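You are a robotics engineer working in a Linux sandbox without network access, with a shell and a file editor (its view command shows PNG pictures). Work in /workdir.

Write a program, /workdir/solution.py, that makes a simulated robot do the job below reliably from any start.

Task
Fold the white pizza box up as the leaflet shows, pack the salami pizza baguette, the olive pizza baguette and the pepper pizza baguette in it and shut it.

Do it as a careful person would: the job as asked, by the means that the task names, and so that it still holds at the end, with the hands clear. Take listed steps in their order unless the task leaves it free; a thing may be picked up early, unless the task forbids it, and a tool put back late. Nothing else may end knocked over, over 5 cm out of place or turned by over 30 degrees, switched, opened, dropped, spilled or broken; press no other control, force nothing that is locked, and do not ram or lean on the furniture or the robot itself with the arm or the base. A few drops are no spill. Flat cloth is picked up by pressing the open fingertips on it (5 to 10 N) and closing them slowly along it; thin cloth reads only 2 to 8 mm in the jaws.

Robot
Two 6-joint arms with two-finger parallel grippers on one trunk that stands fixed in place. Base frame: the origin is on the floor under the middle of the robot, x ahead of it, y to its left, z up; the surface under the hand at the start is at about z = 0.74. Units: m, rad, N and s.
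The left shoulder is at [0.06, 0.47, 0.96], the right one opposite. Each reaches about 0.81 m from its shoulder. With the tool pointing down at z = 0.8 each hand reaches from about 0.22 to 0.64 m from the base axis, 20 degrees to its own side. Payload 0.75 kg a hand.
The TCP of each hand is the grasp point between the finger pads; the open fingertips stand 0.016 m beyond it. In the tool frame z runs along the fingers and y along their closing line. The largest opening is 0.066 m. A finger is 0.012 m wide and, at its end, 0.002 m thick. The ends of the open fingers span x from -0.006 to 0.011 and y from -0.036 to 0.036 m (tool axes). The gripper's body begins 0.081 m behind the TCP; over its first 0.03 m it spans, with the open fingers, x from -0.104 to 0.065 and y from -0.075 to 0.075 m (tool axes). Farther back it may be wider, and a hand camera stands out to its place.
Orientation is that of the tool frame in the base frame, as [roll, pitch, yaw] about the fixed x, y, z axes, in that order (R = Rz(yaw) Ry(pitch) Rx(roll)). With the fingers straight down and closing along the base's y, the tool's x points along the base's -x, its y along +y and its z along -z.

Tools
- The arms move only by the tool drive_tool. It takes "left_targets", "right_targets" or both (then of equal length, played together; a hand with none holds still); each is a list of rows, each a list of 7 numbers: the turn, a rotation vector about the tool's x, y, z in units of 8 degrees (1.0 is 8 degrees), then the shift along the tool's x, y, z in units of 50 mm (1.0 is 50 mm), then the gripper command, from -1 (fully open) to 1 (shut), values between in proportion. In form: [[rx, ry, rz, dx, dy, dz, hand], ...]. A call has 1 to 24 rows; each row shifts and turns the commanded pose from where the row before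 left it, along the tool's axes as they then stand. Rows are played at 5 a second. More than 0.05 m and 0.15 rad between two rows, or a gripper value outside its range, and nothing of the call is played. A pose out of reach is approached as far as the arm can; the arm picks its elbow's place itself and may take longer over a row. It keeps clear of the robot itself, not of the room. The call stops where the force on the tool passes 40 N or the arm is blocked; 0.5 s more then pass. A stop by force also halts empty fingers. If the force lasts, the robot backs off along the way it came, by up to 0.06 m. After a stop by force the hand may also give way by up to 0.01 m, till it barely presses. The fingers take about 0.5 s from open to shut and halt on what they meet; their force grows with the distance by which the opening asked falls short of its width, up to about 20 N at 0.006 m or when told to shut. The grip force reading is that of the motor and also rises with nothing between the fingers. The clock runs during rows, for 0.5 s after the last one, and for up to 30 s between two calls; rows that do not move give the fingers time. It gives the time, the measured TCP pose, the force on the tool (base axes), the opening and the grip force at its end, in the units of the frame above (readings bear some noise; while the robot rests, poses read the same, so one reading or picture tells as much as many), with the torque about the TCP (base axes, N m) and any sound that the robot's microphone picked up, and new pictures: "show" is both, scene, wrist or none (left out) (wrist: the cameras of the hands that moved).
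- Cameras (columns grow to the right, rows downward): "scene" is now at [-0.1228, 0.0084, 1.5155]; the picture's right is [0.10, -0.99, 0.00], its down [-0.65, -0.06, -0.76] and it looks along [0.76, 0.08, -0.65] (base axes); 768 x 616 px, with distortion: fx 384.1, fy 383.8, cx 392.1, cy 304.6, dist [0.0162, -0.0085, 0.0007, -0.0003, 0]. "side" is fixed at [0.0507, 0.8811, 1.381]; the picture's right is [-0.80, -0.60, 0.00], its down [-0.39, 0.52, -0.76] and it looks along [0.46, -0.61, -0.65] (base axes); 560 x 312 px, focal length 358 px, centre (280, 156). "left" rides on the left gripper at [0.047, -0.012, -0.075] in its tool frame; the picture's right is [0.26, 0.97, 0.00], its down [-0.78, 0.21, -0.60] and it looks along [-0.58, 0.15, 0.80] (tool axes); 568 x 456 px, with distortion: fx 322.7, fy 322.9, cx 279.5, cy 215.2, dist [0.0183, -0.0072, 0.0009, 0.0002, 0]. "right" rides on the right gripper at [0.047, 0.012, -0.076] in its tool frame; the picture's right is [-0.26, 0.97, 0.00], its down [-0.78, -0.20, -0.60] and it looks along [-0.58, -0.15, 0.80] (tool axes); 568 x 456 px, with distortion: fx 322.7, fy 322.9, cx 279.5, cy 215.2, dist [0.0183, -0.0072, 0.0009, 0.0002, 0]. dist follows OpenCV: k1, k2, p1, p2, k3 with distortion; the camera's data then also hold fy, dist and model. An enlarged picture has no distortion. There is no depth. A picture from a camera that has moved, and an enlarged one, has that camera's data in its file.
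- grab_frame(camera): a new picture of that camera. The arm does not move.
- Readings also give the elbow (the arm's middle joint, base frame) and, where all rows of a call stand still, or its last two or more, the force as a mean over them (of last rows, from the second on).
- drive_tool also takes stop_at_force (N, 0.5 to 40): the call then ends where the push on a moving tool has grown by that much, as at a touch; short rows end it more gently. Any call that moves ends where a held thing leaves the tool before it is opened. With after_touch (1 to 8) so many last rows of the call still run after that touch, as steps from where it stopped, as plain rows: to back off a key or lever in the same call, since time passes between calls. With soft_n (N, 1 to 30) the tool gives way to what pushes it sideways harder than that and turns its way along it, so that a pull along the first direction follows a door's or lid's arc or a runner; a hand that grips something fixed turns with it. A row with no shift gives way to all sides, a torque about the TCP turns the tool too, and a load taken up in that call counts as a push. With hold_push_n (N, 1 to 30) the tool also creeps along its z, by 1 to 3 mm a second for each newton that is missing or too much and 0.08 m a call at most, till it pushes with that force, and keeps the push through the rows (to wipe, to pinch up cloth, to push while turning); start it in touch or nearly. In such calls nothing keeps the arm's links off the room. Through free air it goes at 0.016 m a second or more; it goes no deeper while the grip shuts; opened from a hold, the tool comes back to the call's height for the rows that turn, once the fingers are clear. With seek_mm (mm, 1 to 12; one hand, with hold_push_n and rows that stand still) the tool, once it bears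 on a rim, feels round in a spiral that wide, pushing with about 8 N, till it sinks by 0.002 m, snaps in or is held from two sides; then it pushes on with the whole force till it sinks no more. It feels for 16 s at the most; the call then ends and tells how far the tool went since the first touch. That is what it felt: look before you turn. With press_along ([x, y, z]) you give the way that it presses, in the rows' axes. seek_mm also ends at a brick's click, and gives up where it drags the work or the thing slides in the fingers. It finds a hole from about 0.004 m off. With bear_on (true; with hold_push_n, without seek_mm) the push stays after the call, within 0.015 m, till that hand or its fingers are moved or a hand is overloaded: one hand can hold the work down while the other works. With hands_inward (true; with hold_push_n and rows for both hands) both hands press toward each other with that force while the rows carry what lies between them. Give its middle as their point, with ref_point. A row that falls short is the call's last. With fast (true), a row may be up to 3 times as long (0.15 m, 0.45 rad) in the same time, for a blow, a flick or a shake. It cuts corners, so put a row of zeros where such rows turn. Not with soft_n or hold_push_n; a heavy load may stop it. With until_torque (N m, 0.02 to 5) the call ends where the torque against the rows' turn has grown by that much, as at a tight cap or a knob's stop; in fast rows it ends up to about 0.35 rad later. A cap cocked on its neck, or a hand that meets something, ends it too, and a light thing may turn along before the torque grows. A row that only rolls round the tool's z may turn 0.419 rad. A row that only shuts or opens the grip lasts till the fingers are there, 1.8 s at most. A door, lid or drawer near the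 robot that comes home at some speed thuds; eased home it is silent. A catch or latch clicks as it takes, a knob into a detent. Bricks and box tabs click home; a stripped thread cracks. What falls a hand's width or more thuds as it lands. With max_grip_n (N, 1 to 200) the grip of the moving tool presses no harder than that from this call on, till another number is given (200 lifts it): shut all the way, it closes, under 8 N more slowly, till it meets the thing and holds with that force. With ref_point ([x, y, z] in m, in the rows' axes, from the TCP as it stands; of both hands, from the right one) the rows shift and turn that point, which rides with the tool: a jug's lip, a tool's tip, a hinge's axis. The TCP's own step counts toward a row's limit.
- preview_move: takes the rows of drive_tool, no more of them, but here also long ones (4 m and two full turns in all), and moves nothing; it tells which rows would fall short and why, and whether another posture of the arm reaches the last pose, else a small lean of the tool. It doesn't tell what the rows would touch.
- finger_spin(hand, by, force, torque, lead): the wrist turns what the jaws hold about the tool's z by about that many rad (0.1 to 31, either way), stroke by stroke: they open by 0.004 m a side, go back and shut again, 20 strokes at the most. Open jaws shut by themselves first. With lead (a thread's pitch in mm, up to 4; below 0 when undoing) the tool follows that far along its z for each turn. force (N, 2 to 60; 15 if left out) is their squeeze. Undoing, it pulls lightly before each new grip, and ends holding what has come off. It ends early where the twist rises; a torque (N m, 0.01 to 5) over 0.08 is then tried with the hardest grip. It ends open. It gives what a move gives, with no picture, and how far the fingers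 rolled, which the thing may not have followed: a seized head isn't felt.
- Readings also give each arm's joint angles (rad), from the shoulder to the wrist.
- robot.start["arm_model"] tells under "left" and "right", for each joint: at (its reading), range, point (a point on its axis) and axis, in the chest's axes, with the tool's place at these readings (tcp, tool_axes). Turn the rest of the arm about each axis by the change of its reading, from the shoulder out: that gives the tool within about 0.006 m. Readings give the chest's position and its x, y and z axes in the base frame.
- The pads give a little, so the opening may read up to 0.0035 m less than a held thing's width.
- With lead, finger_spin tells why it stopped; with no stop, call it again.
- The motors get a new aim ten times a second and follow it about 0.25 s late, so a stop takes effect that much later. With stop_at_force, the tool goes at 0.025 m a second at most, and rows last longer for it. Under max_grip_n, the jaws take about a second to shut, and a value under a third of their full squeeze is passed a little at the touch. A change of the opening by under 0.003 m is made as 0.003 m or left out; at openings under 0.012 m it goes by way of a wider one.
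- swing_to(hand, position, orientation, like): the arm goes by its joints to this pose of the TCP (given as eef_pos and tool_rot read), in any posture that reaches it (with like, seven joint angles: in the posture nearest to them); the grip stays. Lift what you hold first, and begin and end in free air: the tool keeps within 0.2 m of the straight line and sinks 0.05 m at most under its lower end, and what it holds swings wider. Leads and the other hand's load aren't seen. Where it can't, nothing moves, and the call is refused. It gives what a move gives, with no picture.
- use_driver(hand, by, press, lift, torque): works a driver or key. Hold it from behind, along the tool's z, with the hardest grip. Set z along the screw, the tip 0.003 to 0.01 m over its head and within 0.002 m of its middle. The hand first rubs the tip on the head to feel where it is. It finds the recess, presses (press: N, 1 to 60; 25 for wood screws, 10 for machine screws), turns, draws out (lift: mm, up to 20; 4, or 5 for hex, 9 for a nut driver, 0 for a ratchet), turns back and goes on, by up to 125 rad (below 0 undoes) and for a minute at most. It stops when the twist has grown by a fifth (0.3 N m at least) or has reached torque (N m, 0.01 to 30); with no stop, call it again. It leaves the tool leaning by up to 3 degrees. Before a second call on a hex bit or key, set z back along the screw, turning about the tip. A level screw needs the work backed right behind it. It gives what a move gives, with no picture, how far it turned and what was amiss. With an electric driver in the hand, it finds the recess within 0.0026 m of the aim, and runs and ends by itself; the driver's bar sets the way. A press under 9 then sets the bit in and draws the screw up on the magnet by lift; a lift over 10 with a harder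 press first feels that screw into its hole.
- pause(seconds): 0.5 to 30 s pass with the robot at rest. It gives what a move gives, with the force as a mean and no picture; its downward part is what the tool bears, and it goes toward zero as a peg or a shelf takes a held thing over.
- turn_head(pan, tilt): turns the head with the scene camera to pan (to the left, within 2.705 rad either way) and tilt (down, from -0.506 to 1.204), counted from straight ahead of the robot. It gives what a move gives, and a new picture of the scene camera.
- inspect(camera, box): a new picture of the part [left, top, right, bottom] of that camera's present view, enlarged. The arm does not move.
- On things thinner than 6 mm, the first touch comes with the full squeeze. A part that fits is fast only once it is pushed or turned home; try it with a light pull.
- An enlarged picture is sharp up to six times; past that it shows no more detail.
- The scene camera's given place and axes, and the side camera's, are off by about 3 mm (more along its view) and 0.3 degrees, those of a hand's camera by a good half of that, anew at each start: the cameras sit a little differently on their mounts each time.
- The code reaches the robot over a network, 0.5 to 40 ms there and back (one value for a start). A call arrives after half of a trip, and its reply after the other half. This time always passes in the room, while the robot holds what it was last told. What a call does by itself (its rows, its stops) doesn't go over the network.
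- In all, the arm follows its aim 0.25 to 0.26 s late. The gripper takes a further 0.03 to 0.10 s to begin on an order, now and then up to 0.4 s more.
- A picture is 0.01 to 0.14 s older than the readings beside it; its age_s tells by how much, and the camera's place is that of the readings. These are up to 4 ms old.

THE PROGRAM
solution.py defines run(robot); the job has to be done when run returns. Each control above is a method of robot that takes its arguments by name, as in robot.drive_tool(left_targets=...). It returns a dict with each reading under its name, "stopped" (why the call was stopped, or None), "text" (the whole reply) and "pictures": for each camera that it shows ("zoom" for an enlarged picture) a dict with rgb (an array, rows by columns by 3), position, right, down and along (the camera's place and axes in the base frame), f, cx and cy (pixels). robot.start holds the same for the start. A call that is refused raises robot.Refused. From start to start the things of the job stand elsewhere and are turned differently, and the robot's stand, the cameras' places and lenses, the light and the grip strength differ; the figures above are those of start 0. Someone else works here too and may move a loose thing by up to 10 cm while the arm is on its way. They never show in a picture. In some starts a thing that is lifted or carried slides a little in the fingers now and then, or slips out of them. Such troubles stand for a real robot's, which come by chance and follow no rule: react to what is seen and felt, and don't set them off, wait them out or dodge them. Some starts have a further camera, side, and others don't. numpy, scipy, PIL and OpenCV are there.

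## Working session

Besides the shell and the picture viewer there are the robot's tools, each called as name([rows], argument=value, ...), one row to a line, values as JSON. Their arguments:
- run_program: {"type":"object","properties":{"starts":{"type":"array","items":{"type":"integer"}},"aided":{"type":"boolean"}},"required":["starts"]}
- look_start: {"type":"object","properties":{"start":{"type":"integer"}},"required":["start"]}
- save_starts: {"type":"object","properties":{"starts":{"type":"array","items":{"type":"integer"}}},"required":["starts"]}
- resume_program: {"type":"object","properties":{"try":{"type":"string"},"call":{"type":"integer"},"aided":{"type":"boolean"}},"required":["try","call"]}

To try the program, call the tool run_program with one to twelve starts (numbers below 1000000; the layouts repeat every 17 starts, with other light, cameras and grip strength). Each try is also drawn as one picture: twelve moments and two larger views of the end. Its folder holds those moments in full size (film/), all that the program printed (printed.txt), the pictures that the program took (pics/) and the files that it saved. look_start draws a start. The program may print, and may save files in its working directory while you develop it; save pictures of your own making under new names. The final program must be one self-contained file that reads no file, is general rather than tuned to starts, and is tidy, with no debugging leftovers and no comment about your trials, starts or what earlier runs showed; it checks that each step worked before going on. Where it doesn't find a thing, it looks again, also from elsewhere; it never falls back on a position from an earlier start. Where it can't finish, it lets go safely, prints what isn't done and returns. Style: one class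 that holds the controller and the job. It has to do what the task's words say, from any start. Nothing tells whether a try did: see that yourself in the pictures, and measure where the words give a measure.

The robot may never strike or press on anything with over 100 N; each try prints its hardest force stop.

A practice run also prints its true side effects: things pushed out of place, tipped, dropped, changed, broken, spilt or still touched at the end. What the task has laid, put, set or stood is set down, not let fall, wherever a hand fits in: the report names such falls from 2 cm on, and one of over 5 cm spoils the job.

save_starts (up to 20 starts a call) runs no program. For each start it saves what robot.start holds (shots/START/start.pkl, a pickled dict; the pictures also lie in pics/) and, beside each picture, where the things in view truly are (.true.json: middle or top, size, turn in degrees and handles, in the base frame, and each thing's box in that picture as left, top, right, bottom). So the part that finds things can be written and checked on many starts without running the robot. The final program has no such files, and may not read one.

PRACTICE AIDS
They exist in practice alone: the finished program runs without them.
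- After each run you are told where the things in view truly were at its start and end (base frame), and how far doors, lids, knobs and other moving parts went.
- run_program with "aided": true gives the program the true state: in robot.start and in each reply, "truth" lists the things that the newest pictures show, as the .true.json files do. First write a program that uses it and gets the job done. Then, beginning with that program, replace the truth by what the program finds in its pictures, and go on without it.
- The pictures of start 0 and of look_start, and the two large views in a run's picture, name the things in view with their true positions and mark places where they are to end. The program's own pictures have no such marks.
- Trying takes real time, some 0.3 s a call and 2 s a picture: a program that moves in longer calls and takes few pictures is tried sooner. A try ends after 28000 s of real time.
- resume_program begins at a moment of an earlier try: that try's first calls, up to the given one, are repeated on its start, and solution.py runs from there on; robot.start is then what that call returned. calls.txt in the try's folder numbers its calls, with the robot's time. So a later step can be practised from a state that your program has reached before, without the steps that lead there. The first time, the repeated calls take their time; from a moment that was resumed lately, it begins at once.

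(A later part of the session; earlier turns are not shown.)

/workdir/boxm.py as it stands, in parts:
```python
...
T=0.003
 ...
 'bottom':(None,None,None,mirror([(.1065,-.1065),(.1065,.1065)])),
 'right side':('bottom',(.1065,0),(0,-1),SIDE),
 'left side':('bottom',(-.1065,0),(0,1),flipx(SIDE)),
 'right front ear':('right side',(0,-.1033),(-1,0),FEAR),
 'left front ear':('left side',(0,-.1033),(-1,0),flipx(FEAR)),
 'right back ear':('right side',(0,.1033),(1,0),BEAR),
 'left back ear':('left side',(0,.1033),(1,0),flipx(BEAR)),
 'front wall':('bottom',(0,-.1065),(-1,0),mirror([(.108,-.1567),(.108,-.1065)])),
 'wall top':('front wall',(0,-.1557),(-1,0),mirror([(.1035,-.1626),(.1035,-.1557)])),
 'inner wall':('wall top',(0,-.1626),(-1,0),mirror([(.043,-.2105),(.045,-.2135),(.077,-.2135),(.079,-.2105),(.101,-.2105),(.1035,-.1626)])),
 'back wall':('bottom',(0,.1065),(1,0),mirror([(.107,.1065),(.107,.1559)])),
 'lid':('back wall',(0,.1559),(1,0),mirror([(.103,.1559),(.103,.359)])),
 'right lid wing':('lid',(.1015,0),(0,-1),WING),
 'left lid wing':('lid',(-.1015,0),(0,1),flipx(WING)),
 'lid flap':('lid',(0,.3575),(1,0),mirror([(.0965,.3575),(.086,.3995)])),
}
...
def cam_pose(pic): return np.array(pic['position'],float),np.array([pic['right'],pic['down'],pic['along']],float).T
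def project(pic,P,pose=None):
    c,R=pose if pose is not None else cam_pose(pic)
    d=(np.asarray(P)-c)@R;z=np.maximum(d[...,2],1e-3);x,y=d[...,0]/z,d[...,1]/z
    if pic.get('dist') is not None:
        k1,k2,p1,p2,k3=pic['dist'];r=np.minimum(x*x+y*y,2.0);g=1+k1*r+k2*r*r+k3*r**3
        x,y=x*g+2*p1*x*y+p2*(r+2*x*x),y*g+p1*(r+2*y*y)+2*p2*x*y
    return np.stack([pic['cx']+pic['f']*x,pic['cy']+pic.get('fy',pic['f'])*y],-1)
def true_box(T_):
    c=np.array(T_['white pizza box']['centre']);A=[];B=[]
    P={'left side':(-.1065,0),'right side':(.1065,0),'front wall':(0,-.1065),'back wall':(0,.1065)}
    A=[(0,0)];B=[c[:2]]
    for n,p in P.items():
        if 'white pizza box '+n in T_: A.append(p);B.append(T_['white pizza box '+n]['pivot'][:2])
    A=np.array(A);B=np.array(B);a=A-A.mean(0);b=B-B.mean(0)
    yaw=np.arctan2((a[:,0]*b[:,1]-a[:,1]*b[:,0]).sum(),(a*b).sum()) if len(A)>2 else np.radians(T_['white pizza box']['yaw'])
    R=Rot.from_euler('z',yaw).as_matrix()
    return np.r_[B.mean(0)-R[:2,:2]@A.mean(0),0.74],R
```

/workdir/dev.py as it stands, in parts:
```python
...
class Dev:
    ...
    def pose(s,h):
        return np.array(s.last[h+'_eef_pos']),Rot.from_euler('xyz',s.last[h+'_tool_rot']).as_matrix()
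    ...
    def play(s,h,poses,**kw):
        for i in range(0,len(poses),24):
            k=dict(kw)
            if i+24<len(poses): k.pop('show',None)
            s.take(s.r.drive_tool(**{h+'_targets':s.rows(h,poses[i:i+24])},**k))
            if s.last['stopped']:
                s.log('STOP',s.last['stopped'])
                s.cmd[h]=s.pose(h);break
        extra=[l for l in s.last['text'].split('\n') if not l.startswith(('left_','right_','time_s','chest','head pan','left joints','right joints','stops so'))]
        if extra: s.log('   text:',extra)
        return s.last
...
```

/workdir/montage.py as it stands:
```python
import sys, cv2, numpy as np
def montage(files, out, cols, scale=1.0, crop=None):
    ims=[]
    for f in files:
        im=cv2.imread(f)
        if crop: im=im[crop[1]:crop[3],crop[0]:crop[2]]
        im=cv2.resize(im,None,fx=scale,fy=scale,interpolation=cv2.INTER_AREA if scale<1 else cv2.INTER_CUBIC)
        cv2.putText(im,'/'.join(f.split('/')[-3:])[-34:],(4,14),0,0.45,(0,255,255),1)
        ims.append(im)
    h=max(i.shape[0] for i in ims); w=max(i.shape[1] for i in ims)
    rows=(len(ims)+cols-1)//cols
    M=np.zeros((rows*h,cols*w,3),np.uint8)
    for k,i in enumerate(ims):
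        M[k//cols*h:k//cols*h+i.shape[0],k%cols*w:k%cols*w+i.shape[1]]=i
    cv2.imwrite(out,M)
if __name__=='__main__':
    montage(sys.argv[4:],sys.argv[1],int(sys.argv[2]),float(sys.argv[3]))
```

View /workdir/m1.png

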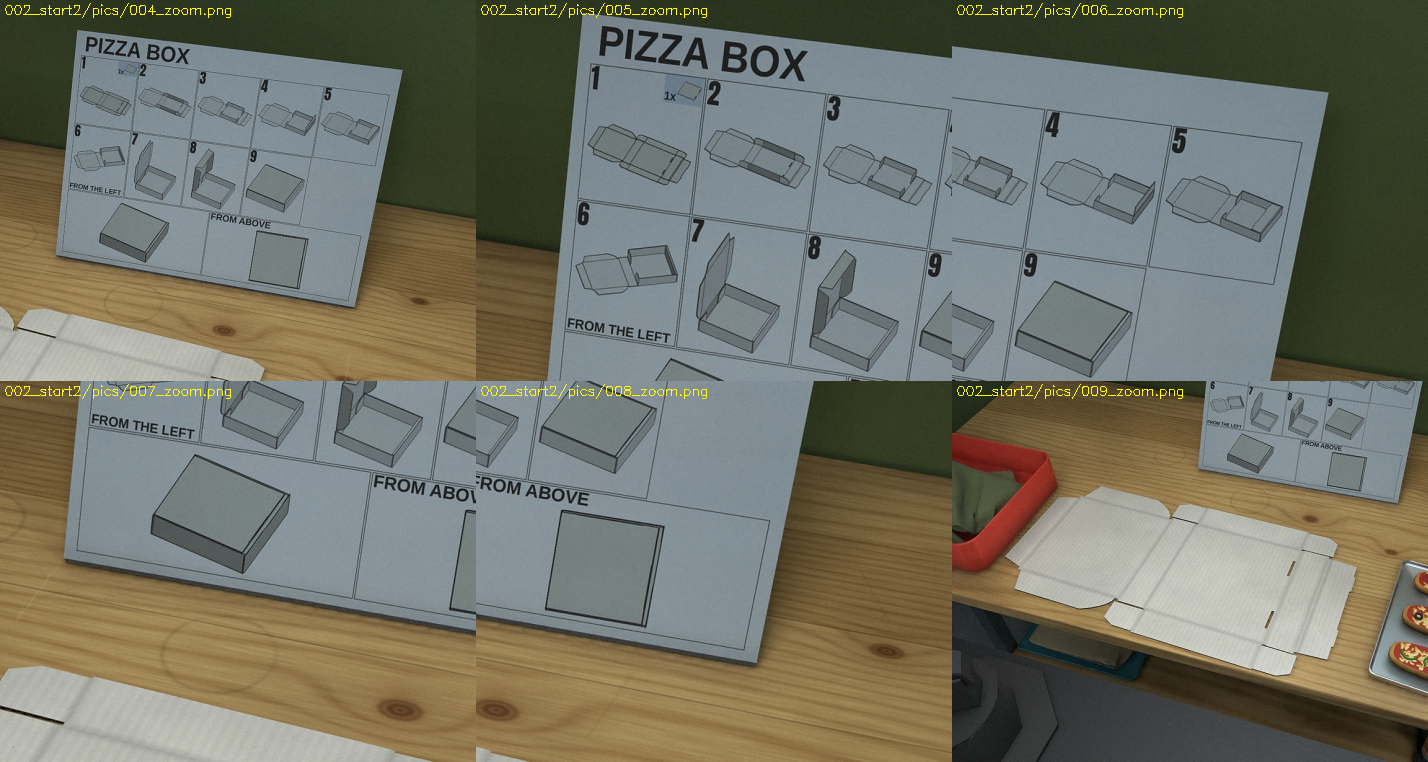

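```bash
cd /workdir && python3 -c "
import pickle,numpy as np
s=pickle.load(open('shots/2/start.pkl','rb'))
print([k for k in s.keys()])
for j in s['arm_model']['left']['joints'] if 'joints' in s['arm_model']['left'] else s['arm_model']['left'].items(): print(j)
print({k:(v if k!='rgb' else v.shape) for k,v in s['pictures']['left'].items()})
"; cat runs/008_start2/calls.txt | head -8 | cut -c1-250; nproc; free -g | head -2
```

```text
['stopped', 'text', 'time_s', 'left_eef_pos', 'left_tool_rot', 'left_contact_force', 'left_torque', 'left_grip_width', 'left_gripper_force', 'left_joint angles', 'left_elbow', 'right_eef_pos', 'right_tool_rot', 'right_contact_force', 'right_torque', 'right_grip_width', 'right_gripper_force', 'right_joint angles', 'right_elbow', 'chest position', 'chest axes', 'head pan, tilt', 'pictures', 'arm_model']
('at', [0.55659, 0.12706, 0.0, 1.44461, 0.0, 1.58214, 0.55414])
('range', [[-3.05433, 3.05433], [-1.81514, 1.22173], [0.0, 0.0], [0.03491, 3.10669], [-3.05433, 3.05433], [-1.8326, 2.19911], [-3.05433, 3.05433]])
('point', [[0.06, 0.47, -0.0481], [0.06, 0.47, 0.0], [0.06, 0.47, 0.0], [0.1424, 0.4187, 0.29], [0.3122, 0.3131, 0.2899], [0.3971, 0.2603, 0.2898], [0.3961, 0.2609, 0.1851]])
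('axis', [[0.0, 0.0, -1.0], [0.5282, 0.8491, 0.0], [0.0, 0.0, 0.0], [0.5282, 0.8491, 0.0], [-0.8491, 0.5282, 0.0008], [0.5282, 0.8491, 0.0], [0.0103, -0.0064, 0.9999]])
('slides', [False, False, False, False, False, False, False])
('tcp', [0.3952, 0.2615, 0.0901])
('tool_axes', [[-1.0, 0.0016, 0.0095], [0.0016, 1.0, 0.0064], [-0.0095, 0.0064, -0.9999]])
{'position': array([0.349 , 0.2485, 1.1259]), 'right': array([-0.2552,  0.9669,  0.008 ]), 'down': array([0.7813, 0.2013, 0.5908]), 'along': array([ 0.5696,  0.1571, -0.8068]), 'f': 322.7, 'cx': 279.5, 'cy': 215.2, 'fy': 322.9, 'dist': array([ 0.0183, -0.0072,  0.0009,  0.0002,  0.    ]), 'model': 'radial', 'age_s': 0.111, 'rgb': (456, 568, 3)}
1 1.4 s turn_head
2 3.9 s drive_tool
3 7.3 s drive_tool
4 8.2 s drive_tool
5 8.9 s drive_tool
6 9.6 s drive_tool
7 10.3 s drive_tool
8 11.1 s drive_tool
2
               total        used        free      shared  buff/cache   available
Mem:               3           0           3           0           0           3
```

```bash
cd /workdir && cat > core.py <<'EOF'
import numpy as np, cv2, kin
from scipy.spatial.transform import Rotation as Rot
from boxm import *
np.set_printoptions(precision=1,suppress=True,linewidth=170)
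DOWN=np.diag([-1.,1,-1])
def Rz(a): return Rot.from_euler('z',a,degrees=True).as_matrix()
def Ry(a): return Rot.from_euler('y',a,degrees=True).as_matrix()
def Rx(a): return Rot.from_euler('x',a,degrees=True).as_matrix()
def sind(a): return np.sin(np.radians(a))
def cosd(a): return np.cos(np.radians(a))
def V(*a): return np.array(a,float)
def grip(w): return float(np.clip(1-2*w/0.066,-1,1))
def rotvec(R): return Rot.from_matrix(R).as_rotvec()
def rotmat(w): return Rot.from_rotvec(w).as_matrix()
LO=V(-3.0,-1.75,0.2,-3.0,0.12,-3.0);HI=V(3.0,1.2,3.0,3.0,2.17,3.0)
MID=np.radians([-0.08,0.2,0.15,0,-0.1,0]);HALF=np.radians([0.17,0.85,0.68,0.3,0.55,0.3])
SHORT={'left side':'LS','right side':'RS','left front ear':'LF','right front ear':'RF','left back ear':'LB','right back ear':'RB','front wall':'FW','wall top':'WT','inner wall':'IW','back wall':'BW','lid':'LID','left lid wing':'LW','right lid wing':'RW','lid flap':'FL'}
TIP=V(0.002,0,0.016)
def finger(sg,w,back=0.,out=0.): return V(0.002,sg*(w/2+out),0.016-back)
class Abort(Exception): pass
class Arm:
    def __init__(a,job,h):
        a.job=job;a.h=h;a.lag=np.array([-HALF-MID,HALF-MID]);a.way=np.ones(6,int);a.bias=(np.zeros(3),np.eye(3))
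        a.w=a.width;a.sync()
    def read(a,k): return a.job.now[a.h+'_'+k]
    @property
    def width(a): return a.read('grip_width')
    @property
    def joints(a): return np.delete(a.read('joint angles'),2)
    def reading(a): return np.array(a.read('eef_pos')),Rot.from_euler('xyz',a.read('tool_rot')).as_matrix()
    def sync(a): a.sent=a.reading();a.aim=a.reading();a.q=a.solve(*a.aim,check=False);a.ext=a.q.copy()
    def solve(a,p,R,check=True):
        q=kin.ik(a.h,p,R)
        if check and (q is None or (q<LO).any() or (q>HI).any()): raise Abort('out of reach %s %s %s'%(a.h,p*1000,q if q is None else np.degrees(q)))
        return q
    # box frame <-> read frame
    def toread(a,P,Q,pt):
        j=a.job;R=j.B@Q;return j.c+j.B@np.array(P)-R@pt-a.bias[0],a.bias[1].T@R
    def frombox(a,pose,pt=TIP):
        j=a.job;R=a.bias[1]@pose[1];return j.B.T@(pose[0]+a.bias[0]+R@pt-j.c),j.B.T@R
    def at(a,pt=TIP): return a.frombox(a.reading(),pt)
    def aimed(a,pt=TIP): return a.frombox(a.aim,pt)
    def line(a,keys,pt=TIP,step=0.025,astep=5.5):
        """keys: (P,Q,w) in the box frame -> read poses"""
        (p,R),w0=a.aimed(pt),a.w;out=[]
        for P,Q,w in keys:
            P=p if P is None else np.array(P,float);Q=R if Q is None else Q;w=w0 if w is None else w
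            v=rotvec(R.T@Q);n=int(max(1,np.ceil(np.linalg.norm(P-p)/step),np.ceil(np.degrees(np.linalg.norm(v))/astep)))
            out+=[(*a.toread(p+(P-p)*k/n,R@rotmat(v*k/n),pt),w0+(w-w0)*k/n) for k in range(1,n+1)]
            p,R,w0=P,Q,w
        return out
    def rows(a,poses,lead=True):
        out=[]
        for p,R,w in poses:
            q=a.solve(p,R);d=(q-a.ext)*(2*a.way-1)
            flip=d<-np.radians(0.06);a.way=np.where(flip,1-a.way,a.way);a.ext=np.where(flip|(d>0),q,a.ext)
            a.q=q;a.aim=(p,R);a.w=w
            P,Q=kin.fk(a.h,q+a.lag[a.way,np.arange(6)]) if lead else (p,R)
            p0,R0=a.sent;v=rotvec(R0.T@Q);n=int(max(1,np.ceil(np.linalg.norm(P-p0)/0.049),np.ceil(np.linalg.norm(v)/0.148)))
            for k in range(n): out.append([float(x) for x in (*(v/n/np.radians(8)),*((R0@rotmat(v*k/n)).T@(P-p0)/n/0.05),grip(w))])
            a.sent=(P,Q)
        return out
    def play(a,poses,lead=True,**kw):
        for p,R,w in poses: a.solve(p,R)
        rows=a.rows(poses,lead);j=a.job
        for i in range(0,len(rows),24):
            k=dict(kw)
            if i+24<len(rows): k.pop('show',None)
            j.take(j.r.drive_tool(**{a.h+'_targets':rows[i:i+24]},**k))
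            if j.now['stopped']: a.sync();return False
            if 'out of reach' in j.now['text']: raise Abort('short')
        return True
    def path(a,keys,pt=TIP,step=0.025,astep=5.5,**kw): return a.play(a.line(keys,pt,step,astep),**kw)
    def go(a,P=None,Q=None,w=None,**kw): return a.path([(P,Q,w)],**kw)
    def shift(a,d,w=None,**kw): return a.go(a.aimed()[0]+d,None,w,**kw)
    def err(a):
        p,R=a.reading();return a.job.B.T@(p+R@TIP-a.aim[0]-a.aim[1]@TIP)
    def learn(a,gain=0.6):
        e=a.q-a.solve(*a.reading(),check=False);i=np.arange(6)
        a.lag[a.way,i]+=gain*np.clip(e,-0.01,0.01);return e
    def free(a,P=None,Q=None,w=None,pt=TIP,via=(),tol=0.0012,**kw):
        poses=a.line(list(via)+[(P,Q,w)],pt)
        if len(poses)>1:
            (p,R,_),(p1,R1,w1)=poses[-2:];v=rotvec(R.T@R1)
            poses[-1:]=[(p+(p1-p)*k,R@rotmat(v*k),w1) for k in (.6,.88,1)]
        a.play(poses,**kw);es=[a.err()*1000];e=a.learn()
        for k in range(3):
            if np.linalg.norm(a.err())<tol: break
            a.ext=a.q-e;a.play([(*a.aim,a.w)]);es.append(a.err()*1000);e=a.learn()
        if a.job.verbose: a.job.log('   free',*es)
    def rep(a,tag=''):
        j=a.job;w=a.width
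        j.log(tag,'| t %.0f'%j.now['time_s'],'y-',a.at(finger(-1,w))[0]*1000,'y+',a.at(finger(1,w))[0]*1000,'w %.1f'%(w*1000),'gf',a.read('gripper_force'),'e',a.err()*1000,'F',j.B.T@a.read('contact_force'),'|',j.state())
    def calib(a,keep=None):
        import cal1;j=a.job
        pic=j.grab(a.h);m=np.ones(len(cal1.PTS),bool) if keep is None else keep(cal1.PTS)
        (c1,R1),nin,n,e,sd=cal1.fit(pic,cal1.PTS[m]@j.B.T+j.c,cal1.NRM[m]@j.B.T)
        c0,R0=cam_pose(pic);D=R1@R0.T;p=a.reading()[0];a.bias=(c1+D@(p-c0)-p,D)
        j.log('calib',nin,n,sd[:3]*1000,j.B.T@a.bias[0]*1000,j.B.T@np.degrees(rotvec(D)))
class Core:
    verbose=False
    def __init__(s,robot):
        s.r=robot;s.now=robot.start;s.T={};s.f=open('log.txt','w');s.cam={};s.take(robot.start)
        s.L=Arm(s,'left');s.R=Arm(s,'right');s.c=V(0,0,.74);s.B=np.eye(3)
    def log(s,*a): print(*a,file=s.f,flush=True)
    def take(s,r):
        if 'left_eef_pos' in r: s.now=r
        for t in r.get('truth') or []: s.T[t['name']]=t
        s.seen=[t['name'] for t in r.get('truth') or []]
        for k,p in (r.get('pictures') or {}).items(): s.cam[k]=p
        extra=[l for l in r['text'].split('\n') if l and not l.startswith(('left_','right_','time_s','chest','head pan','left joints','right joints','stops so'))]
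        if extra and 'left_eef_pos' in r and r is not s.r.start: s.log('   text:',' / '.join(extra)[:260])
        return r
    def box(s): s.c,s.B=true_box({k:v for k,v in s.T.items() if k in s.seen or k=='white pizza box'})
    def ang(s,n): return s.T['white pizza box '+n]['now']
    def state(s):
        b=s.T['white pizza box'];d=s.B.T@(np.array(b['centre'])-s.c)*1000
        a=' '.join('%s %.0f'%(v,s.ang(k)) for k,v in SHORT.items() if 'white pizza box '+k in s.seen and abs(s.ang(k))>0.5)
        return 'box %.0f %.0f %.0f y%.0f t%.0f %s'%(*d,b['yaw'],b['tilt'],a)
    def zoom(s,P=(0,0,0.03),half=80,cam='scene'):
        u,v=project(s.cam[cam],s.c+s.B@np.array(P));H,W=s.cam[cam]['rgb'].shape[:2]
        u=np.clip(u,half,W-half);v=np.clip(v,half*.8,H-half*.8)
        return s.take(s.r.inspect(camera=cam,box=[int(u-half),int(v-half*.8),int(u+half),int(v+half*.8)]))['pictures']['zoom']
    def head(s,pan,tilt): s.take(s.r.turn_head(pan=pan,tilt=tilt))
    def grab(s,cam): return s.take(s.r.grab_frame(camera=cam))['pictures'][cam]
    def pause(s,t): s.take(s.r.pause(seconds=t))
def main(cls,robot):
    j=cls(robot)
    try: j.run()
    except Abort as e: j.log('ABORT',e);print('ABORT',e)
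EOF
cat > solution.py <<'EOF'
import sys; sys.path.insert(0,'/workdir')
from core import *
Q0=Rz(-90)@DOWN
class J(Core):
    verbose=True
    def run(s):
        s.R.free((0.3,-0.35,0.3),DOWN)
        s.head(0.45,0.9);s.box();a=s.L
        sg=-1;w=0.063
        a.free((sg*0.128,0,0.09),Q0,w)
        Q=Ry(sg*5)@Q0
        a.free((sg*0.098,0,0.04),Q,w,pt=finger(-sg,w));a.calib()
        a.free((sg*0.098,0,0.014),Q,w,pt=finger(-sg,w));a.rep('above')
        a.play([(*a.aim,w)]*10,hold_push_n=8);a.rep('push')
        a.play([(*a.aim,w)]*5,hold_push_n=8);a.rep('push')
        a.play([(*a.aim,0)]*8,hold_push_n=8,max_grip_n=10);a.rep('shut')
        phi=-5
        for dp in [3,3,4,5,5,5,5,5,5]:
            phi+=dp;pt=finger(-sg,a.width)
            a.go(None,Ry(-sg*phi)@Q0,0,pt=pt,astep=1,hold_push_n=10);a.rep('roll %d'%phi)
        s.zoom((sg*.1,0,0.03))
        a.shift(V(0,0,0.02),0.066);a.rep('up')
        a.shift(V(0,0,0.03));a.rep('up')
        a.shift(V(0,0,0.03));a.rep('up')
        p,R=a.aim
        s.take(s.r.swing_to(hand='left',position=list(p),orientation=list(Rot.from_matrix(R).as_euler('xyz'))));a.sent=a.aim;a.rep('swing')
        a.shift(V(0,0,0.03));a.rep('up')
        a.shift(V(0,0,-0.03));a.rep('down')
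def run(robot): main(J,robot)
EOF
cat > last.sh <<'EOF'
#!/bin/bash
# usage: last.sh [cols] [scale] [first pic] [count]
R=$(ls -d runs/*/ | sort -t/ -k2 -n | tail -1); cat $R/log.txt
P=$(ls $R/pics/*.png | grep -v /000_ | grep -v scene | tail -n +${3:-1} | head -${4:-12})
[ -n "$P" ] && python3 montage.py m1.png ${1:-4} ${2:-0.6} $P
EOF
```

```text
(no output)
```

run_program(starts=[2], aided=true)

```text
start 2: the program ran to its end; ended at 47 s after 31 calls; force stops 0; side effects: none; picture: runs/009_start2/film.png
truly, at the start (base frame, m): white pizza box middle [0.461, 0.281, 0.741], turned -3.0 degrees; salami pizza baguette middle [0.536, -0.107, 0.754], turned 87.0 degrees; white pizza box inside top [0.461, 0.283, 0.743], turned -3.0 degrees; olive pizza baguette middle [0.456, -0.097, 0.754], turned 85.0 degrees; pepper pizza baguette middle [0.377, -0.086, 0.754], turned 83.0 degrees; white pizza box left side middle [0.33, 0.287, 0.741], turned to 0.0 degrees (shut 90.0, open 0.0); white pizza box front wall middle [0.455, 0.15, 0.741], turned to -0.0 degrees (shut 90.0, open 0.0); white pizza box left front ear middle [0.324, 0.155, 0.741], turned to -0.0 degrees (shut 90.0, open 0.0); white pizza box wall top middle [0.454, 0.122, 0.741], turned to -0.0 degrees (shut 90.0, open 0.0); white pizza box left back ear middle [0.336, 0.418, 0.741], turned to 0.0 degrees (shut 90.0, open 0.0); white pizza box back wall middle [0.467, 0.412, 0.741], turned to 0.0 degrees (shut 90.0, open 0.0); baking tray middle [0.456, -0.097, 0.746], turned 85.0 degrees; white pizza box inner wall middle [0.453, 0.095, 0.741], turned to 0.0 degrees (shut 90.0, open 0.0); white pizza box right side middle [0.592, 0.275, 0.741], turned to 0.0 degrees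 (shut 90.0, open 0.0); white pizza box right front ear middle [0.586, 0.143, 0.741], turned to -0.0 degrees (shut 90.0, open 0.0); white pizza box right back ear middle [0.598, 0.406, 0.741], turned to 0.0 degrees (shut 90.0, open 0.0)
truly, at the end (base frame, m): white pizza box middle [0.502, 0.28, 0.742], turned -1.0 degrees; salami pizza baguette middle [0.536, -0.107, 0.754], turned 87.0 degrees; white pizza box inside top [0.502, 0.281, 0.743], turned -1.0 degrees; olive pizza baguette middle [0.456, -0.097, 0.754], turned 85.0 degrees; pepper pizza baguette middle [0.377, -0.086, 0.754], turned 83.0 degrees; white pizza box left side middle [0.371, 0.281, 0.742], turned to -0.0 degrees (shut 90.0, open 0.0); white pizza box left back ear middle [0.372, 0.412, 0.742], turned to 0.9 degrees (shut 90.0, open 0.0); white pizza box left front ear middle [0.369, 0.149, 0.742], turned to 0.5 degrees (shut 90.0, open 0.0); white pizza box back wall middle [0.503, 0.411, 0.742], turned to -0.0 degrees (shut 90.0, open 0.0); white pizza box front wall middle [0.5, 0.148, 0.742], turned to 0.0 degrees (shut 90.0, open 0.0); white pizza box wall top middle [0.5, 0.12, 0.742], turned to -0.0 degrees (shut 90.0, open 0.0); white pizza box inner wall middle [0.5, 0.093, 0.742], turned to -0.0 degrees (shut 90.0, open 0.0); white pizza box left lid wing middle [0.383, 0.542, 0.742], turned to 0.1 degrees (shut 90.0, open 0.0); white pizza box right side middle [0.633, 0.278, 0.742], turned to 0.0 degrees (shut 90.0, open 0.0); white pizza box lid middle [0.505, 0.537, 0.742], turned to 0.0 degrees (shut 90.0, open 0.0); white pizza box right back ear middle [0.634, 0.409, 0.742], turned to 0.1 degrees (shut 90.0, open 0.0)
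truly, parts that move: white pizza box left side turns from 90 (shut) to 0 (open) degrees: 0 at the start, -0.1 to 0 on the way, -0 at the end; white pizza box front wall turns from 90 (shut) to 0 (open) degrees: -0 at the start, -0 to 0.1 on the way, 0 at the end; white pizza box left front ear turns from 90 (shut) to 0 (open) degrees: -0 at the start, -0 to 0.5 on the way, 0.5 at the end; white pizza box wall top turns from 90 (shut) to 0 (open) degrees: -0 at the start, -0 to -0 on the way, -0 at the end; white pizza box left back ear turns from 90 (shut) to 0 (open) degrees: 0 at the start, 0 to 0.9 on the way, 0.9 at the end; white pizza box back wall turns from 90 (shut) to 0 (open) degrees: 0 at the start, 0 to 0 on the way, -0 at the end; white pizza box inner wall turns from 90 (shut) to 0 (open) degrees: 0 at the start, 0 to 0 on the way, -0 at the end; white pizza box right side turns from 90 (shut) to 0 (open) degrees: 0 at the start, 0 to 0 on the way, 0 at the end
```

```bash
cd /workdir && ./last.sh 2 0.8
```

```text
   free [-3.3 -2.5 -0.9] [ 1.3 -0.7  1.5] [ 1.  -0.6  1.6] [-0.3 -1.2 -1.4]
   free [-0.5 -2.1 -0.4] [ 1.2 -0.4  1.2] [ 0.6  0.3 -0.6]
   free [-0.5 -0.6  0.6]
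calib 171 178 [0.3 0.6 0.8] [-2.2 -0.8  2.7] [-0.2 -0.4 -1.6]
   free [ 2.2 -1.2  1.2] [ 0.2 -0.1 -0.5]
above | t 17 y- [-160.6   -0.     7.9] y+ [-97.8  -0.1  13.6] w 63.0 gf 0.0 e [ 0.2 -0.1 -0.5] F [ 2.8 -2.1  2.7] | box 0 -0 1 y-3 t0 
push | t 19 y- [-161.4    0.4    3. ] y+ [-98.6   0.2   8.4] w 63.1 gf 0.0 e [-0.6  0.3 -5.6] F [-2.   0.9 13. ] | box 0 -0 1 y-3 t0 
push | t 21 y- [-161.4    0.4    3. ] y+ [-98.6   0.2   8.4] w 63.1 gf 0.0 e [-0.6  0.3 -5.6] F [-2.9  1.  13.4] | box 0 -0 1 y-3 t0 
shut | t 28 y- [-143.4    1.8    3.9] y+ [-123.1    1.7    5.4] w 20.4 gf 8.6 e [-3.8  1.8 -6.6] F [-1.1  0.3  3.5] | box 13 2 1 y-2 t0 
roll -2 | t 29 y- [-136.6   -0.7    4.8] y+ [-120.4   -0.7    5.4] w 16.2 gf 8.6 e [ 0.9 -0.7 -6.7] F [-14.    8.   23.5] | box 20 1 1 y-1 t0 
roll 1 | t 31 y- [-125.7   -1.2    5.9] y+ [-125.7   -1.2    5.9] w 0.0 gf 3.5 e [ 3.7 -1.2 -6.3] F [-1.8  4.  12.1] | box 20 1 1 y-1 t0 
roll 5 | t 32 y- [-125.4   -1.3    5.8] y+ [-125.4   -1.3    5.8] w 0.0 gf 17.8 e [ 4.  -1.3 -6.4] F [-6.   3.8 11.4] | box 20 1 1 y-1 t0 
roll 10 | t 34 y- [-125.5   -1.3    6. ] y+ [-125.5   -1.3    6. ] w 0.0 gf 18.4 e [ 3.9 -1.3 -6.2] F [-6.5  3.5 12.2] | box 20 1 1 y-1 t0 
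roll 15 | t 35 y- [-125.7   -1.3    6.2] y+ [-125.7   -1.3    6.2] w 0.0 gf 17.5 e [ 3.7 -1.2 -6. ] F [-6.6  4.6 15.3] | box 20 1 1 y-1 t0 
roll 20 | t 37 y- [-125.4   -1.4    6.7] y+ [-125.4   -1.4    6.7] w 0.0 gf 18.5 e [ 4.  -1.4 -5.5] F [-6.   4.1 14.3] | box 20 1 1 y-1 t0 
roll 25 | t 38 y- [-125.5   -1.4    6.7] y+ [-125.5   -1.4    6.7] w 0.0 gf 18.3 e [ 3.9 -1.4 -5.5] F [-5.1  4.3 13.6] | box 20 1 1 y-1 t0 
roll 30 | t 40 y- [-125.3   -1.5    7.4] y+ [-125.3   -1.5    7.4] w 0.0 gf 17.9 e [ 4.1 -1.4 -4.9] F [-5.8  2.7 13.7] | box 20 1 1 y-1 t0 
roll 35 | t 42 y- [-125.    -1.4    7.4] y+ [-125.    -1.4    7.4] w 0.0 gf 18.1 e [ 4.4 -1.4 -4.9] F [-4.5  3.4 16. ] | box 20 1 1 y-1 t0 
up | t 43 y- [-156.8   -3.6   45.6] y+ [-103.9   -3.4    8.2] w 64.8 gf 0.0 e [-0.9 -3.5 -5.3] F [ 4.4 -3.4  2. ] | box 40 -0 1 y-1 t0 LB 1
up | t 44 y- [-156.5   -1.6   67.2] y+ [-102.7   -1.5   29.3] w 65.9 gf 0.1 e [ -0.2  -1.5 -14. ] F [ 2.2 -1.6 -5.2] | box 41 1 2 y-1 t0 LB 1
up | t 45 y- [-157.3    0.4   97.4] y+ [-103.6    0.6   59.2] w 65.9 gf 0.1 e [ -1.1   0.5 -13.9] F [-2.3  0.5 -5.5] | box 41 1 2 y-1 t0 LB 1
swing | t 45 y- [-159.4    1.5  100.2] y+ [-106.2    1.8   61.4] w 65.9 gf 0.0 e [ -3.4   1.7 -11.4] F [ 2.7 -1.2 -3.8] | box 41 1 2 y-1 t0 LB 1
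up | t 46 y- [-160.3    1.9  132.9] y+ [-107.2    2.6   93.8] w 65.9 gf 0.1 e [-4.4  2.3 -8.9] F [-1.7  0.8 -5.6] | box 41 1 2 y-1 t0 LB 1
down | t 47 y- [-159.8    1.4  106.7] y+ [-106.3    2.    68.2] w 65.9 gf 0.0 e [-3.7  1.7 -4.8] F [3.8 0.1 3.3] | box 41 1 2 y-1 t0 LB 1
```

```bash
cd /workdir && python3 - <<'EOF'
import re
s=open('core.py').read()
s=s.replace("""a.bias=(c1+D@(p-c0)-p,D)
        j.log('calib',nin,n,sd[:3]*1000,j.B.T@a.bias[0]*1000,""","""b=c1+D@(p-c0)-p;a.bias=(b*V(1,1,0),D)
        j.log('calib',nin,n,sd[:3]*1000,j.B.T@b*1000,""")
s=s.replace("""    def rep(a,tag=''):""","""    def press(a,pt,depth=0.006,z0=None):
        \"\"\"lower until the aim lies `depth` under where the tool rests\"\"\"
        for k in range(5):
            e=a.err()[2]
            if k and abs(e-depth)<0.0012: break
            a.shift(V(0,0,-(depth-e)) if k or z0 is None else V(0,0,z0-depth-a.aimed(pt)[0][2]),step=0.004)
    def rep(a,tag=''):""")
open('core.py','w').write(s)
EOF
cat > solution.py <<'EOF'
import sys; sys.path.insert(0,'/workdir')
from core import *
Q0=Rz(-90)@DOWN
class J(Core):
    def drag(s,dx):
        a=s.L;Q=Q0
        a.free((-0.02,0.1,0.03),Q,0.03);a.press(TIP,0.005,0.003);a.shift(s.B.T@V(dx,0,0),step=0.01);a.rep('drag');a.shift(V(0,0,0.06));s.box()
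    def lift(s,sg,depth,sq):
        a=s.L;w=0.063;phi=-2.5
        a.free((sg*0.128,0,0.09),Q0,w)
        Q=Ry(-sg*phi)@Q0;pt=finger(-sg,w)
        a.free((sg*0.098,0,0.04),Q,w,pt=pt);a.calib()
        a.free((sg*0.098,0,0.010),Q,w,pt=pt);a.rep('above')
        a.press(pt,depth,0.003);a.rep('push')
        a.play([(*a.aim,0)]*3,max_grip_n=sq);a.rep('shut')
        for dp in [5,5,7.5,10,10,10]:
            phi+=dp;pt=finger(-sg,a.width,out=0.002)
            a.go(None,Ry(-sg*phi)@Q0,0,pt=pt,astep=1.5);a.rep('roll %d'%phi)
        s.zoom((sg*.1,0,0.03))
        pt=finger(-sg,a.width,out=0.002)
        a.shift(V(0,0,depth+0.002));a.rep('up')
        P=a.aimed(pt)[0]
        a.go(P+V(0,0,0.012),None,0.066,pt=finger(-sg,0.066,out=0.002));a.rep('open')
        a.free((sg*0.11,0,0.09),Q0,0.066);a.rep('away');s.pause(5);a.rep('wait');s.box()
    def run(s):
        s.R.free((0.3,-0.35,0.3),DOWN)
        s.head(0.45,0.9);s.box();a=s.L
        s.drag(-0.045)
        s.lift(-1,0.006,8)
        s.lift(1,0.006,10)
def run(robot): main(J,robot)
EOF
```

```text
(no output)
```

run_program(starts=[2], aided=true)

```text
start 2: the program ran to its end; ended at 96 s after 60 calls; force stops 0; side effects: none; picture: runs/010_start2/film.png
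truly, at the start (base frame, m): white pizza box middle [0.461, 0.281, 0.741], turned -3.0 degrees; salami pizza baguette middle [0.536, -0.107, 0.754], turned 87.0 degrees; white pizza box inside top [0.461, 0.283, 0.743], turned -3.0 degrees; olive pizza baguette middle [0.456, -0.097, 0.754], turned 85.0 degrees; pepper pizza baguette middle [0.377, -0.086, 0.754], turned 83.0 degrees; white pizza box left side middle [0.33, 0.287, 0.741], turned to 0.0 degrees (shut 90.0, open 0.0); white pizza box front wall middle [0.455, 0.15, 0.741], turned to -0.0 degrees (shut 90.0, open 0.0); white pizza box left front ear middle [0.324, 0.155, 0.741], turned to -0.0 degrees (shut 90.0, open 0.0); white pizza box wall top middle [0.454, 0.122, 0.741], turned to -0.0 degrees (shut 90.0, open 0.0); white pizza box left back ear middle [0.336, 0.418, 0.741], turned to 0.0 degrees (shut 90.0, open 0.0); white pizza box back wall middle [0.467, 0.412, 0.741], turned to 0.0 degrees (shut 90.0, open 0.0); baking tray middle [0.456, -0.097, 0.746], turned 85.0 degrees; white pizza box inner wall middle [0.453, 0.095, 0.741], turned to 0.0 degrees (shut 90.0, open 0.0); white pizza box right side middle [0.592, 0.275, 0.741], turned to 0.0 degrees (shut 90.0, open 0.0); white pizza box right front ear middle [0.586, 0.143, 0.741], turned to -0.0 degrees (shut 90.0, open 0.0); white pizza box right back ear middle [0.598, 0.406, 0.741], turned to 0.0 degrees (shut 90.0, open 0.0)
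truly, at the end (base frame, m): white pizza box middle [0.442, 0.277, 0.741], turned -2.0 degrees; salami pizza baguette middle [0.536, -0.107, 0.754], turned 87.0 degrees; white pizza box inside top [0.442, 0.278, 0.743], turned -2.0 degrees; olive pizza baguette middle [0.456, -0.097, 0.754], turned 85.0 degrees; pepper pizza baguette middle [0.377, -0.086, 0.754], turned 83.0 degrees; white pizza box right side middle [0.573, 0.271, 0.742], turned to 0.1 degrees (shut 90.0, open 0.0); white pizza box right back ear middle [0.578, 0.402, 0.742], turned to 0.2 degrees (shut 90.0, open 0.0); white pizza box right front ear middle [0.568, 0.139, 0.742], turned to 0.2 degrees (shut 90.0, open 0.0); white pizza box front wall middle [0.437, 0.145, 0.742], turned to 0.0 degrees (shut 90.0, open 0.0); white pizza box back wall middle [0.447, 0.408, 0.741], turned to -0.0 degrees (shut 90.0, open 0.0); white pizza box wall top middle [0.436, 0.117, 0.742], turned to -0.0 degrees (shut 90.0, open 0.0); white pizza box inner wall middle [0.435, 0.09, 0.742], turned to -0.0 degrees (shut 90.0, open 0.0); white pizza box left side middle [0.312, 0.281, 0.748], turned to 16.3 degrees (shut 90.0, open 0.0); box leaflet middle [0.83, 0.234, 0.873], turned -88.0 degrees; white pizza box right lid wing middle [0.573, 0.532, 0.742], turned to 0.1 degrees (shut 90.0, open 0.0); white pizza box left back ear middle [0.317, 0.412, 0.748], turned to 0.1 degrees (shut 90.0, open 0.0)
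truly, parts that move: white pizza box left side turns from 90 (shut) to 0 (open) degrees: 0 at the start, 0 to 32.2 on the way, 16.3 at the end; white pizza box front wall turns from 90 (shut) to 0 (open) degrees: -0 at the start, -0 to 0.1 on the way, 0 at the end; white pizza box left front ear turns from 90 (shut) to 0 (open) degrees: -0 at the start, -0 to -0 on the way, 0 at the end; white pizza box wall top turns from 90 (shut) to 0 (open) degrees: -0 at the start, -0 to -0 on the way, -0 at the end; white pizza box left back ear turns from 90 (shut) to 0 (open) degrees: 0 at the start, 0 to 0.1 on the way, 0.1 at the end; white pizza box back wall turns from 90 (shut) to 0 (open) degrees: 0 at the start, 0 to 0.1 on the way, -0 at the end; white pizza box inner wall turns from 90 (shut) to 0 (open) degrees: 0 at the start, 0 to 0 on the way, -0 at the end; white pizza box right side turns from 90 (shut) to 0 (open) degrees: 0 at the start, 0 to 0.4 on the way, 0.1 at the end
```

```bash
cd /workdir && ./last.sh 2 0.8
```

```text
drag | t 17 y- [-71.7  96.5   2.9] y+ [-42.   96.3   3.7] w 29.7 gf 0.0 e [ 8.1 -1.5  5.3] F [11.1 -1.5 -0.9] | box -23 -3 1 y-2 t0 
calib 161 171 [0.4 0.6 0.8] [-2.4 -1.   1.6] [-0.1 -0.4 -1.4]
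above | t 27 y- [-160.8   -0.     6.7] y+ [-97.7   0.4   9.3] w 63.1 gf 0.1 e [ 0.2  0.2 -0.6] F [ 1.7 -0.5  1.8] | box 0 0 1 y-2 t0 
push | t 28 y- [-160.9    0.7    0. ] y+ [-99.    0.8   2.8] w 62.0 gf 0.0 e [-0.5  0.8  5.8] F [-3.5  3.2 22.8] | box 0 -1 1 y-2 t0 
shut | t 34 y- [-156.2    0.4   -0.4] y+ [-98.6   0.6   2.7] w 57.7 gf 6.2 e [2.1 0.5 5.5] F [-4.2  4.9 21.2] | box 0 -1 1 y-2 t0 
roll 2 | t 36 y- [-154.3   -1.6    5. ] y+ [-96.9  -1.4   3.2] w 57.4 gf 6.3 e [ 3.9 -1.5  5.8] F [-10.7   7.1  16.8] | box 2 -2 1 y-2 t0 LS 6
roll 7 | t 37 y- [-153.6   -1.7   10.1] y+ [-96.9  -1.6   3.5] w 57.1 gf 6.6 e [ 4.  -1.6  5.8] F [-9.2  6.1 15.4] | box 2 -2 1 y-2 t0 LS 12
roll 15 | t 39 y- [-151.8   -2.    17.9] y+ [-96.9  -1.8   4.1] w 56.6 gf 7.4 e [ 4.1 -1.9  6.1] F [-9.9  6.7 14.8] | box 2 -2 1 y-2 t0 LS 20
roll 25 | t 41 y- [-147.2   -1.9   27. ] y+ [-96.6  -1.8   4.4] w 55.4 gf 7.1 e [ 4.8 -1.8  5.8] F [-8.5  4.7 16.2] | box 3 -2 1 y-2 t0 LS 32
roll 35 | t 43 y- [-140.5   -2.1   31.9] y+ [-102.8   -2.4    5.8] w 45.8 gf 0.0 e [ 2.4 -2.2  4.5] F [-2.7  0.7  7.6] | box 4 -1 1 y-2 t0 LS 17
roll 45 | t 45 y- [-125.5   -1.2   24.1] y+ [-113.6   -1.3   12.3] w 16.7 gf 0.0 e [ 1.7 -1.3  0.5] F [-8.1  2.4  2.9] | box 2 -3 1 y-2 t0 LS 16
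up | t 46 y- [-122.    -0.8   22.3] y+ [-121.9   -0.8   22.2] w 0.1 gf 0.2 e [-0.7 -0.8 -3.4] F [ 7.8 -3.4 -6.9] | box 2 -3 1 y-2 t0 LS 16
open | t 47 y- [-161.9   -0.8   76.9] y+ [-115.4   -0.6   30.2] w 65.9 gf 0.0 e [ 0.1 -0.7 -1.6] F [ 7.5 -3.  -5.4] | box 2 -3 1 y-2 t0 LS 16
away | t 52 y- [-143.4   -0.    89.9] y+ [-77.5  -0.1  89.7] w 65.9 gf 0.0 e [-0.4 -0.  -0.2] F [-7.   4.3  0.1] | box 2 -3 1 y-2 t0 LS 16
wait | t 57 y- [-142.    -0.5   90.7] y+ [-76.   -0.5  90.7] w 65.9 gf 0.0 e [ 1.  -0.5  0.7] F [-4.8  2.7  0.3] | box 2 -3 1 y-2 t0 LS 16
calib 117 124 [0.6 1.  1.3] [-1.2  0.4  2.6] [-0.3 -0.9 -1.2]
above | t 68 y- [98.5 -0.7  9.3] y+ [161.3  -0.6   6.7] w 62.9 gf 0.1 e [ 0.4 -0.6 -0.7] F [16.8 -5.8 -4.6] | box 0 -0 1 y-2 t0 LS 16
push | t 69 y- [99.   1.5  2.8] y+ [160.9   1.4   0.2] w 62.0 gf 0.1 e [0.4 1.5 5.8] F [ 0.4 -0.7 11.3] | box 0 -0 1 y-2 t0 LS 16
shut | t 75 y- [102.4   1.    2.8] y+ [157.5   0.8   0.4] w 55.2 gf 8.8 e [0.4 0.9 5.9] F [-5.5  1.7 11.9] | box 3 -0 1 y-2 t0 LS 16
roll 2 | t 76 y- [111.2  -0.2   2.9] y+ [149.8  -0.3   5. ] w 38.6 gf 0.1 e [ 0.9 -0.2  5.6] F [11.1 -3.7 -1.3] | box 1 -0 1 y-2 t0 LS 16
roll 7 | t 78 y- [124.1  -0.7   3. ] y+ [136.   -0.7   4.7] w 12.0 gf 0.4 e [ 0.7 -0.6  3.7] F [12.4 -4.1 -1.4] | box 6 -2 1 y-2 t0 LS 16
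roll 15 | t 79 y- [129.8   0.2   3.1] y+ [129.8   0.2   3.1] w 0.0 gf 0.1 e [0.6 0.3 2. ] F [12.5 -3.4 -3.4] | box 6 -2 1 y-2 t0 LS 16
roll 25 | t 81 y- [127.4  -0.4   3.8] y+ [127.4  -0.4   3.8] w 0.0 gf 0.1 e [-1.7 -0.4  2.3] F [10.9 -4.4 -5.3] | box 6 -2 1 y-2 t0 LS 16
roll 35 | t 83 y- [128.8   0.1   4.7] y+ [128.8   0.1   4.7] w 0.0 gf 0.0 e [-0.1  0.2  2.9] F [ 9.1 -4.3 -6.4] | box 6 -1 1 y-2 t0 LS 16
roll 45 | t 85 y- [128.8  -1.1   5.7] y+ [128.8  -1.1   5.7] w 0.0 gf 0.1 e [ 0.1 -1.1  3.6] F [2.3 1.5 5.7] | box 6 -2 1 y-2 t0 LS 16
up | t 86 y- [127.9  -2.5  12.5] y+ [127.9  -2.5  12.5] w 0.0 gf 0.2 e [-0.8 -2.4  2.4] F [ 6.8 -3.6 -7.2] | box 5 -1 1 y-2 t0 LS 16
open | t 87 y- [128.5  -0.   25.6] y+ [174.7  -1.4  72.5] w 65.9 gf 0.0 e [-0.6 -0.7  3.7] F [-1.8 -0.5 -3.3] | box 3 -0 1 y-2 t0 LS 16
away | t 90 y- [77.2  1.1 89.5] y+ [143.1   0.8  89.3] w 65.9 gf 0.0 e [ 0.2  0.9 -0.6] F [-9.4  4.3  0. ] | box 3 -0 1 y-2 t0 LS 16
wait | t 96 y- [77.9  1.6 89.2] y+ [143.8   1.3  89.2] w 65.9 gf 0.1 e [ 0.9  1.4 -0.8] F [-4.3  2.2  1.3] | box 3 -0 1 y-2 t0 LS 16
```

```bash
cd /workdir && python3 - <<'EOF'
s=open('core.py').read()
s=s.replace("""        extra=[l for l""","""        if hasattr(s,'R') and 'left_eef_pos' in r: s.rec.append((r['time_s'],[(kin.ik(a.h,*a.sent),a.joints,np.r_[a.read('contact_force'),a.read('torque')],a.way.copy(),a.reading()) for a in (s.L,s.R)]))
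        extra=[l for l""")
s=s.replace("s.cam={};s.take","s.cam={};s.rec=[];s.take")
s=s.replace("""print('ABORT',e)""","""print('ABORT',e)
    import pickle;pickle.dump(j.rec,open('rec.pkl','wb'))""")
open('core.py','w').write(s)
EOF
cat > solution.py <<'EOF'
import sys; sys.path.insert(0,'/workdir')
from core import *
Q0=Rz(-90)@DOWN
class J(Core):
    def run(s):
        s.R.free((0.3,-0.35,0.3),DOWN)
        s.head(0.45,0.9);s.box();a=s.L
        for X,Y in [(-0.09,0.2),(-0.09,0.0),(0.0,0),(0.1,-0.05)]:
            a.free((X,Y,0.05),Q0,0.0)
            for d in [(0.02,0,0),(-0.02,0,0),(0,0.02,0),(0,-.02,0),(0,0,0.02),(0,0,-0.02)]: a.shift(V(*d),step=0.007)
            a.shift(V(0,0,-0.04),step=0.007)
            for k in range(7): a.shift(V(0,0,-0.002))
            for k in range(10): a.shift(V(0,0,0.002),lead=True)
            a.shift(V(0,0,0.04))
def run(robot): main(J,robot)
EOF
```

```text
(no output)
```

run_program(starts=[2], aided=true)

```text
start 2: the program ran to its end; ended at 108 s after 115 calls; force stops 0; side effects: none; picture: runs/011_start2/film.png
truly, at the start (base frame, m): white pizza box middle [0.461, 0.281, 0.741], turned -3.0 degrees; salami pizza baguette middle [0.536, -0.107, 0.754], turned 87.0 degrees; white pizza box inside top [0.461, 0.283, 0.743], turned -3.0 degrees; olive pizza baguette middle [0.456, -0.097, 0.754], turned 85.0 degrees; pepper pizza baguette middle [0.377, -0.086, 0.754], turned 83.0 degrees; white pizza box left side middle [0.33, 0.287, 0.741], turned to 0.0 degrees (shut 90.0, open 0.0); white pizza box front wall middle [0.455, 0.15, 0.741], turned to -0.0 degrees (shut 90.0, open 0.0); white pizza box left front ear middle [0.324, 0.155, 0.741], turned to -0.0 degrees (shut 90.0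, open 0.0); white pizza box wall top middle [0.454, 0.122, 0.741], turned to -0.0 degrees (shut 90.0, open 0.0); white pizza box left back ear middle [0.336, 0.418, 0.741], turned to 0.0 degrees (shut 90.0, open 0.0); white pizza box back wall middle [0.467, 0.412, 0.741], turned to 0.0 degrees (shut 90.0, open 0.0); baking tray middle [0.456, -0.097, 0.746], turned 85.0 degrees; white pizza box inner wall middle [0.453, 0.095, 0.741], turned to 0.0 degrees (shut 90.0, open 0.0); white pizza box right side middle [0.592, 0.275, 0.741], turned to 0.0 degrees (shut 90.0, open 0.0); white pizza box right front ear middle [0.586, 0.143, 0.741], turned to -0.0 degrees (shut 90.0, open 0.0); white pizza box right back ear middle [0.598, 0.406, 0.741], turned to 0.0 degrees (shut 90.0, open 0.0)
truly, at the end (base frame, m): white pizza box middle [0.462, 0.281, 0.741], turned -2.0 degrees; salami pizza baguette middle [0.536, -0.107, 0.754], turned 87.0 degrees; white pizza box inside top [0.462, 0.283, 0.743], turned -2.0 degrees; olive pizza baguette middle [0.456, -0.097, 0.754], turned 85.0 degrees; pepper pizza baguette middle [0.377, -0.086, 0.754], turned 83.0 degrees; white pizza box right side middle [0.593, 0.275, 0.742], turned to 0.0 degrees (shut 90.0, open 0.0); white pizza box right front ear middle [0.587, 0.143, 0.742], turned to 0.0 degrees (shut 90.0, open 0.0); white pizza box front wall middle [0.456, 0.15, 0.742], turned to 0.0 degrees (shut 90.0, open 0.0); white pizza box wall top middle [0.455, 0.122, 0.742], turned to -0.0 degrees (shut 90.0, open 0.0); white pizza box inner wall middle [0.454, 0.094, 0.742], turned to 0.0 degrees (shut 90.0, open 0.0); white pizza box right back ear middle [0.598, 0.406, 0.742], turned to 0.0 degrees (shut 90.0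, open 0.0); white pizza box back wall middle [0.467, 0.412, 0.742], turned to 0.0 degrees (shut 90.0, open 0.0); white pizza box left side middle [0.331, 0.286, 0.742], turned to 0.0 degrees (shut 90.0, open 0.0); white pizza box left front ear middle [0.325, 0.154, 0.742], turned to 0.0 degrees (shut 90.0, open 0.0); box leaflet middle [0.83, 0.234, 0.873], turned -88.0 degrees; white pizza box left back ear middle [0.337, 0.417, 0.742], turned to 0.0 degrees (shut 90.0, open 0.0)
truly, parts that move: white pizza box left side turns from 90 (shut) to 0 (open) degrees: 0 at the start, 0 to 0 on the way, 0 at the end; white pizza box front wall turns from 90 (shut) to 0 (open) degrees: -0 at the start, -0 to -0 on the way, 0 at the end; white pizza box left front ear turns from 90 (shut) to 0 (open) degrees: -0 at the start, -0 to -0 on the way, 0 at the end; white pizza box wall top turns from 90 (shut) to 0 (open) degrees: -0 at the start, -0 to -0 on the way, -0 at the end; white pizza box left back ear turns from 90 (shut) to 0 (open) degrees: 0 at the start, 0 to 0 on the way, 0 at the end; white pizza box back wall turns from 90 (shut) to 0 (open) degrees: 0 at the start, -0.1 to 0 on the way, 0 at the end; white pizza box inner wall turns from 90 (shut) to 0 (open) degrees: 0 at the start, 0 to 0 on the way, 0 at the end; white pizza box right side turns from 90 (shut) to 0 (open) degrees: 0 at the start, 0 to 0 on the way, 0 at the end
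```

```bash
cd /workdir && cat > id4.py <<'EOF'
import pickle,sys,kin,numpy as np,cv2
rec=pickle.load(open(sys.argv[1],'rb'))
D=[]
for t,arms in rec:
    qc,q,W,way,(p,R)=arms[0];q=kin.ik('left',p,R)
    D.append(np.r_[t,p[2]-0.016-0.743,np.degrees(qc-q),kin.jac('left',q).T@W,np.hypot(p[0]-.06,p[1]-.47),W[2]])
D=np.array(D)
im=np.full((800,1500,3),255,'u1')
for j in range(6):
    x,y=D[:,2+j],-D[:,8+j];ox,oy=(j%3)*500,(j//3)*400
    f=lambda a,b:(int(ox+20+460*(a-x.min())/np.ptp(x)),int(oy+380-350*(b-y.min())/np.ptp(y)))
    cv2.line(im,f(0,y.min()),f(0,y.max()),(200,200,200));cv2.line(im,f(x.min(),0),f(x.max(),0),(200,200,200))
    for k in range(len(x)):
        col=[(255,0,0),(0,160,0),(0,0,255),(0,0,0)][int(np.digitize(D[k,14],[0.33,0.42,0.52]))]
        cv2.circle(im,f(x[k],y[k]),4,col,-1 if D[k,1]<0.001 else 1)
    cv2.putText(im,'j%d lag %.2f..%.2f tau %.2f..%.2f'%(j,x.min(),x.max(),y.min(),y.max()),(ox+20,oy+20),0,0.55,(0,0,0))
cv2.imwrite('m1.png',im)
EOF
python3 id4.py runs/011_start2/rec.pkl
```

```text
(no output)
```

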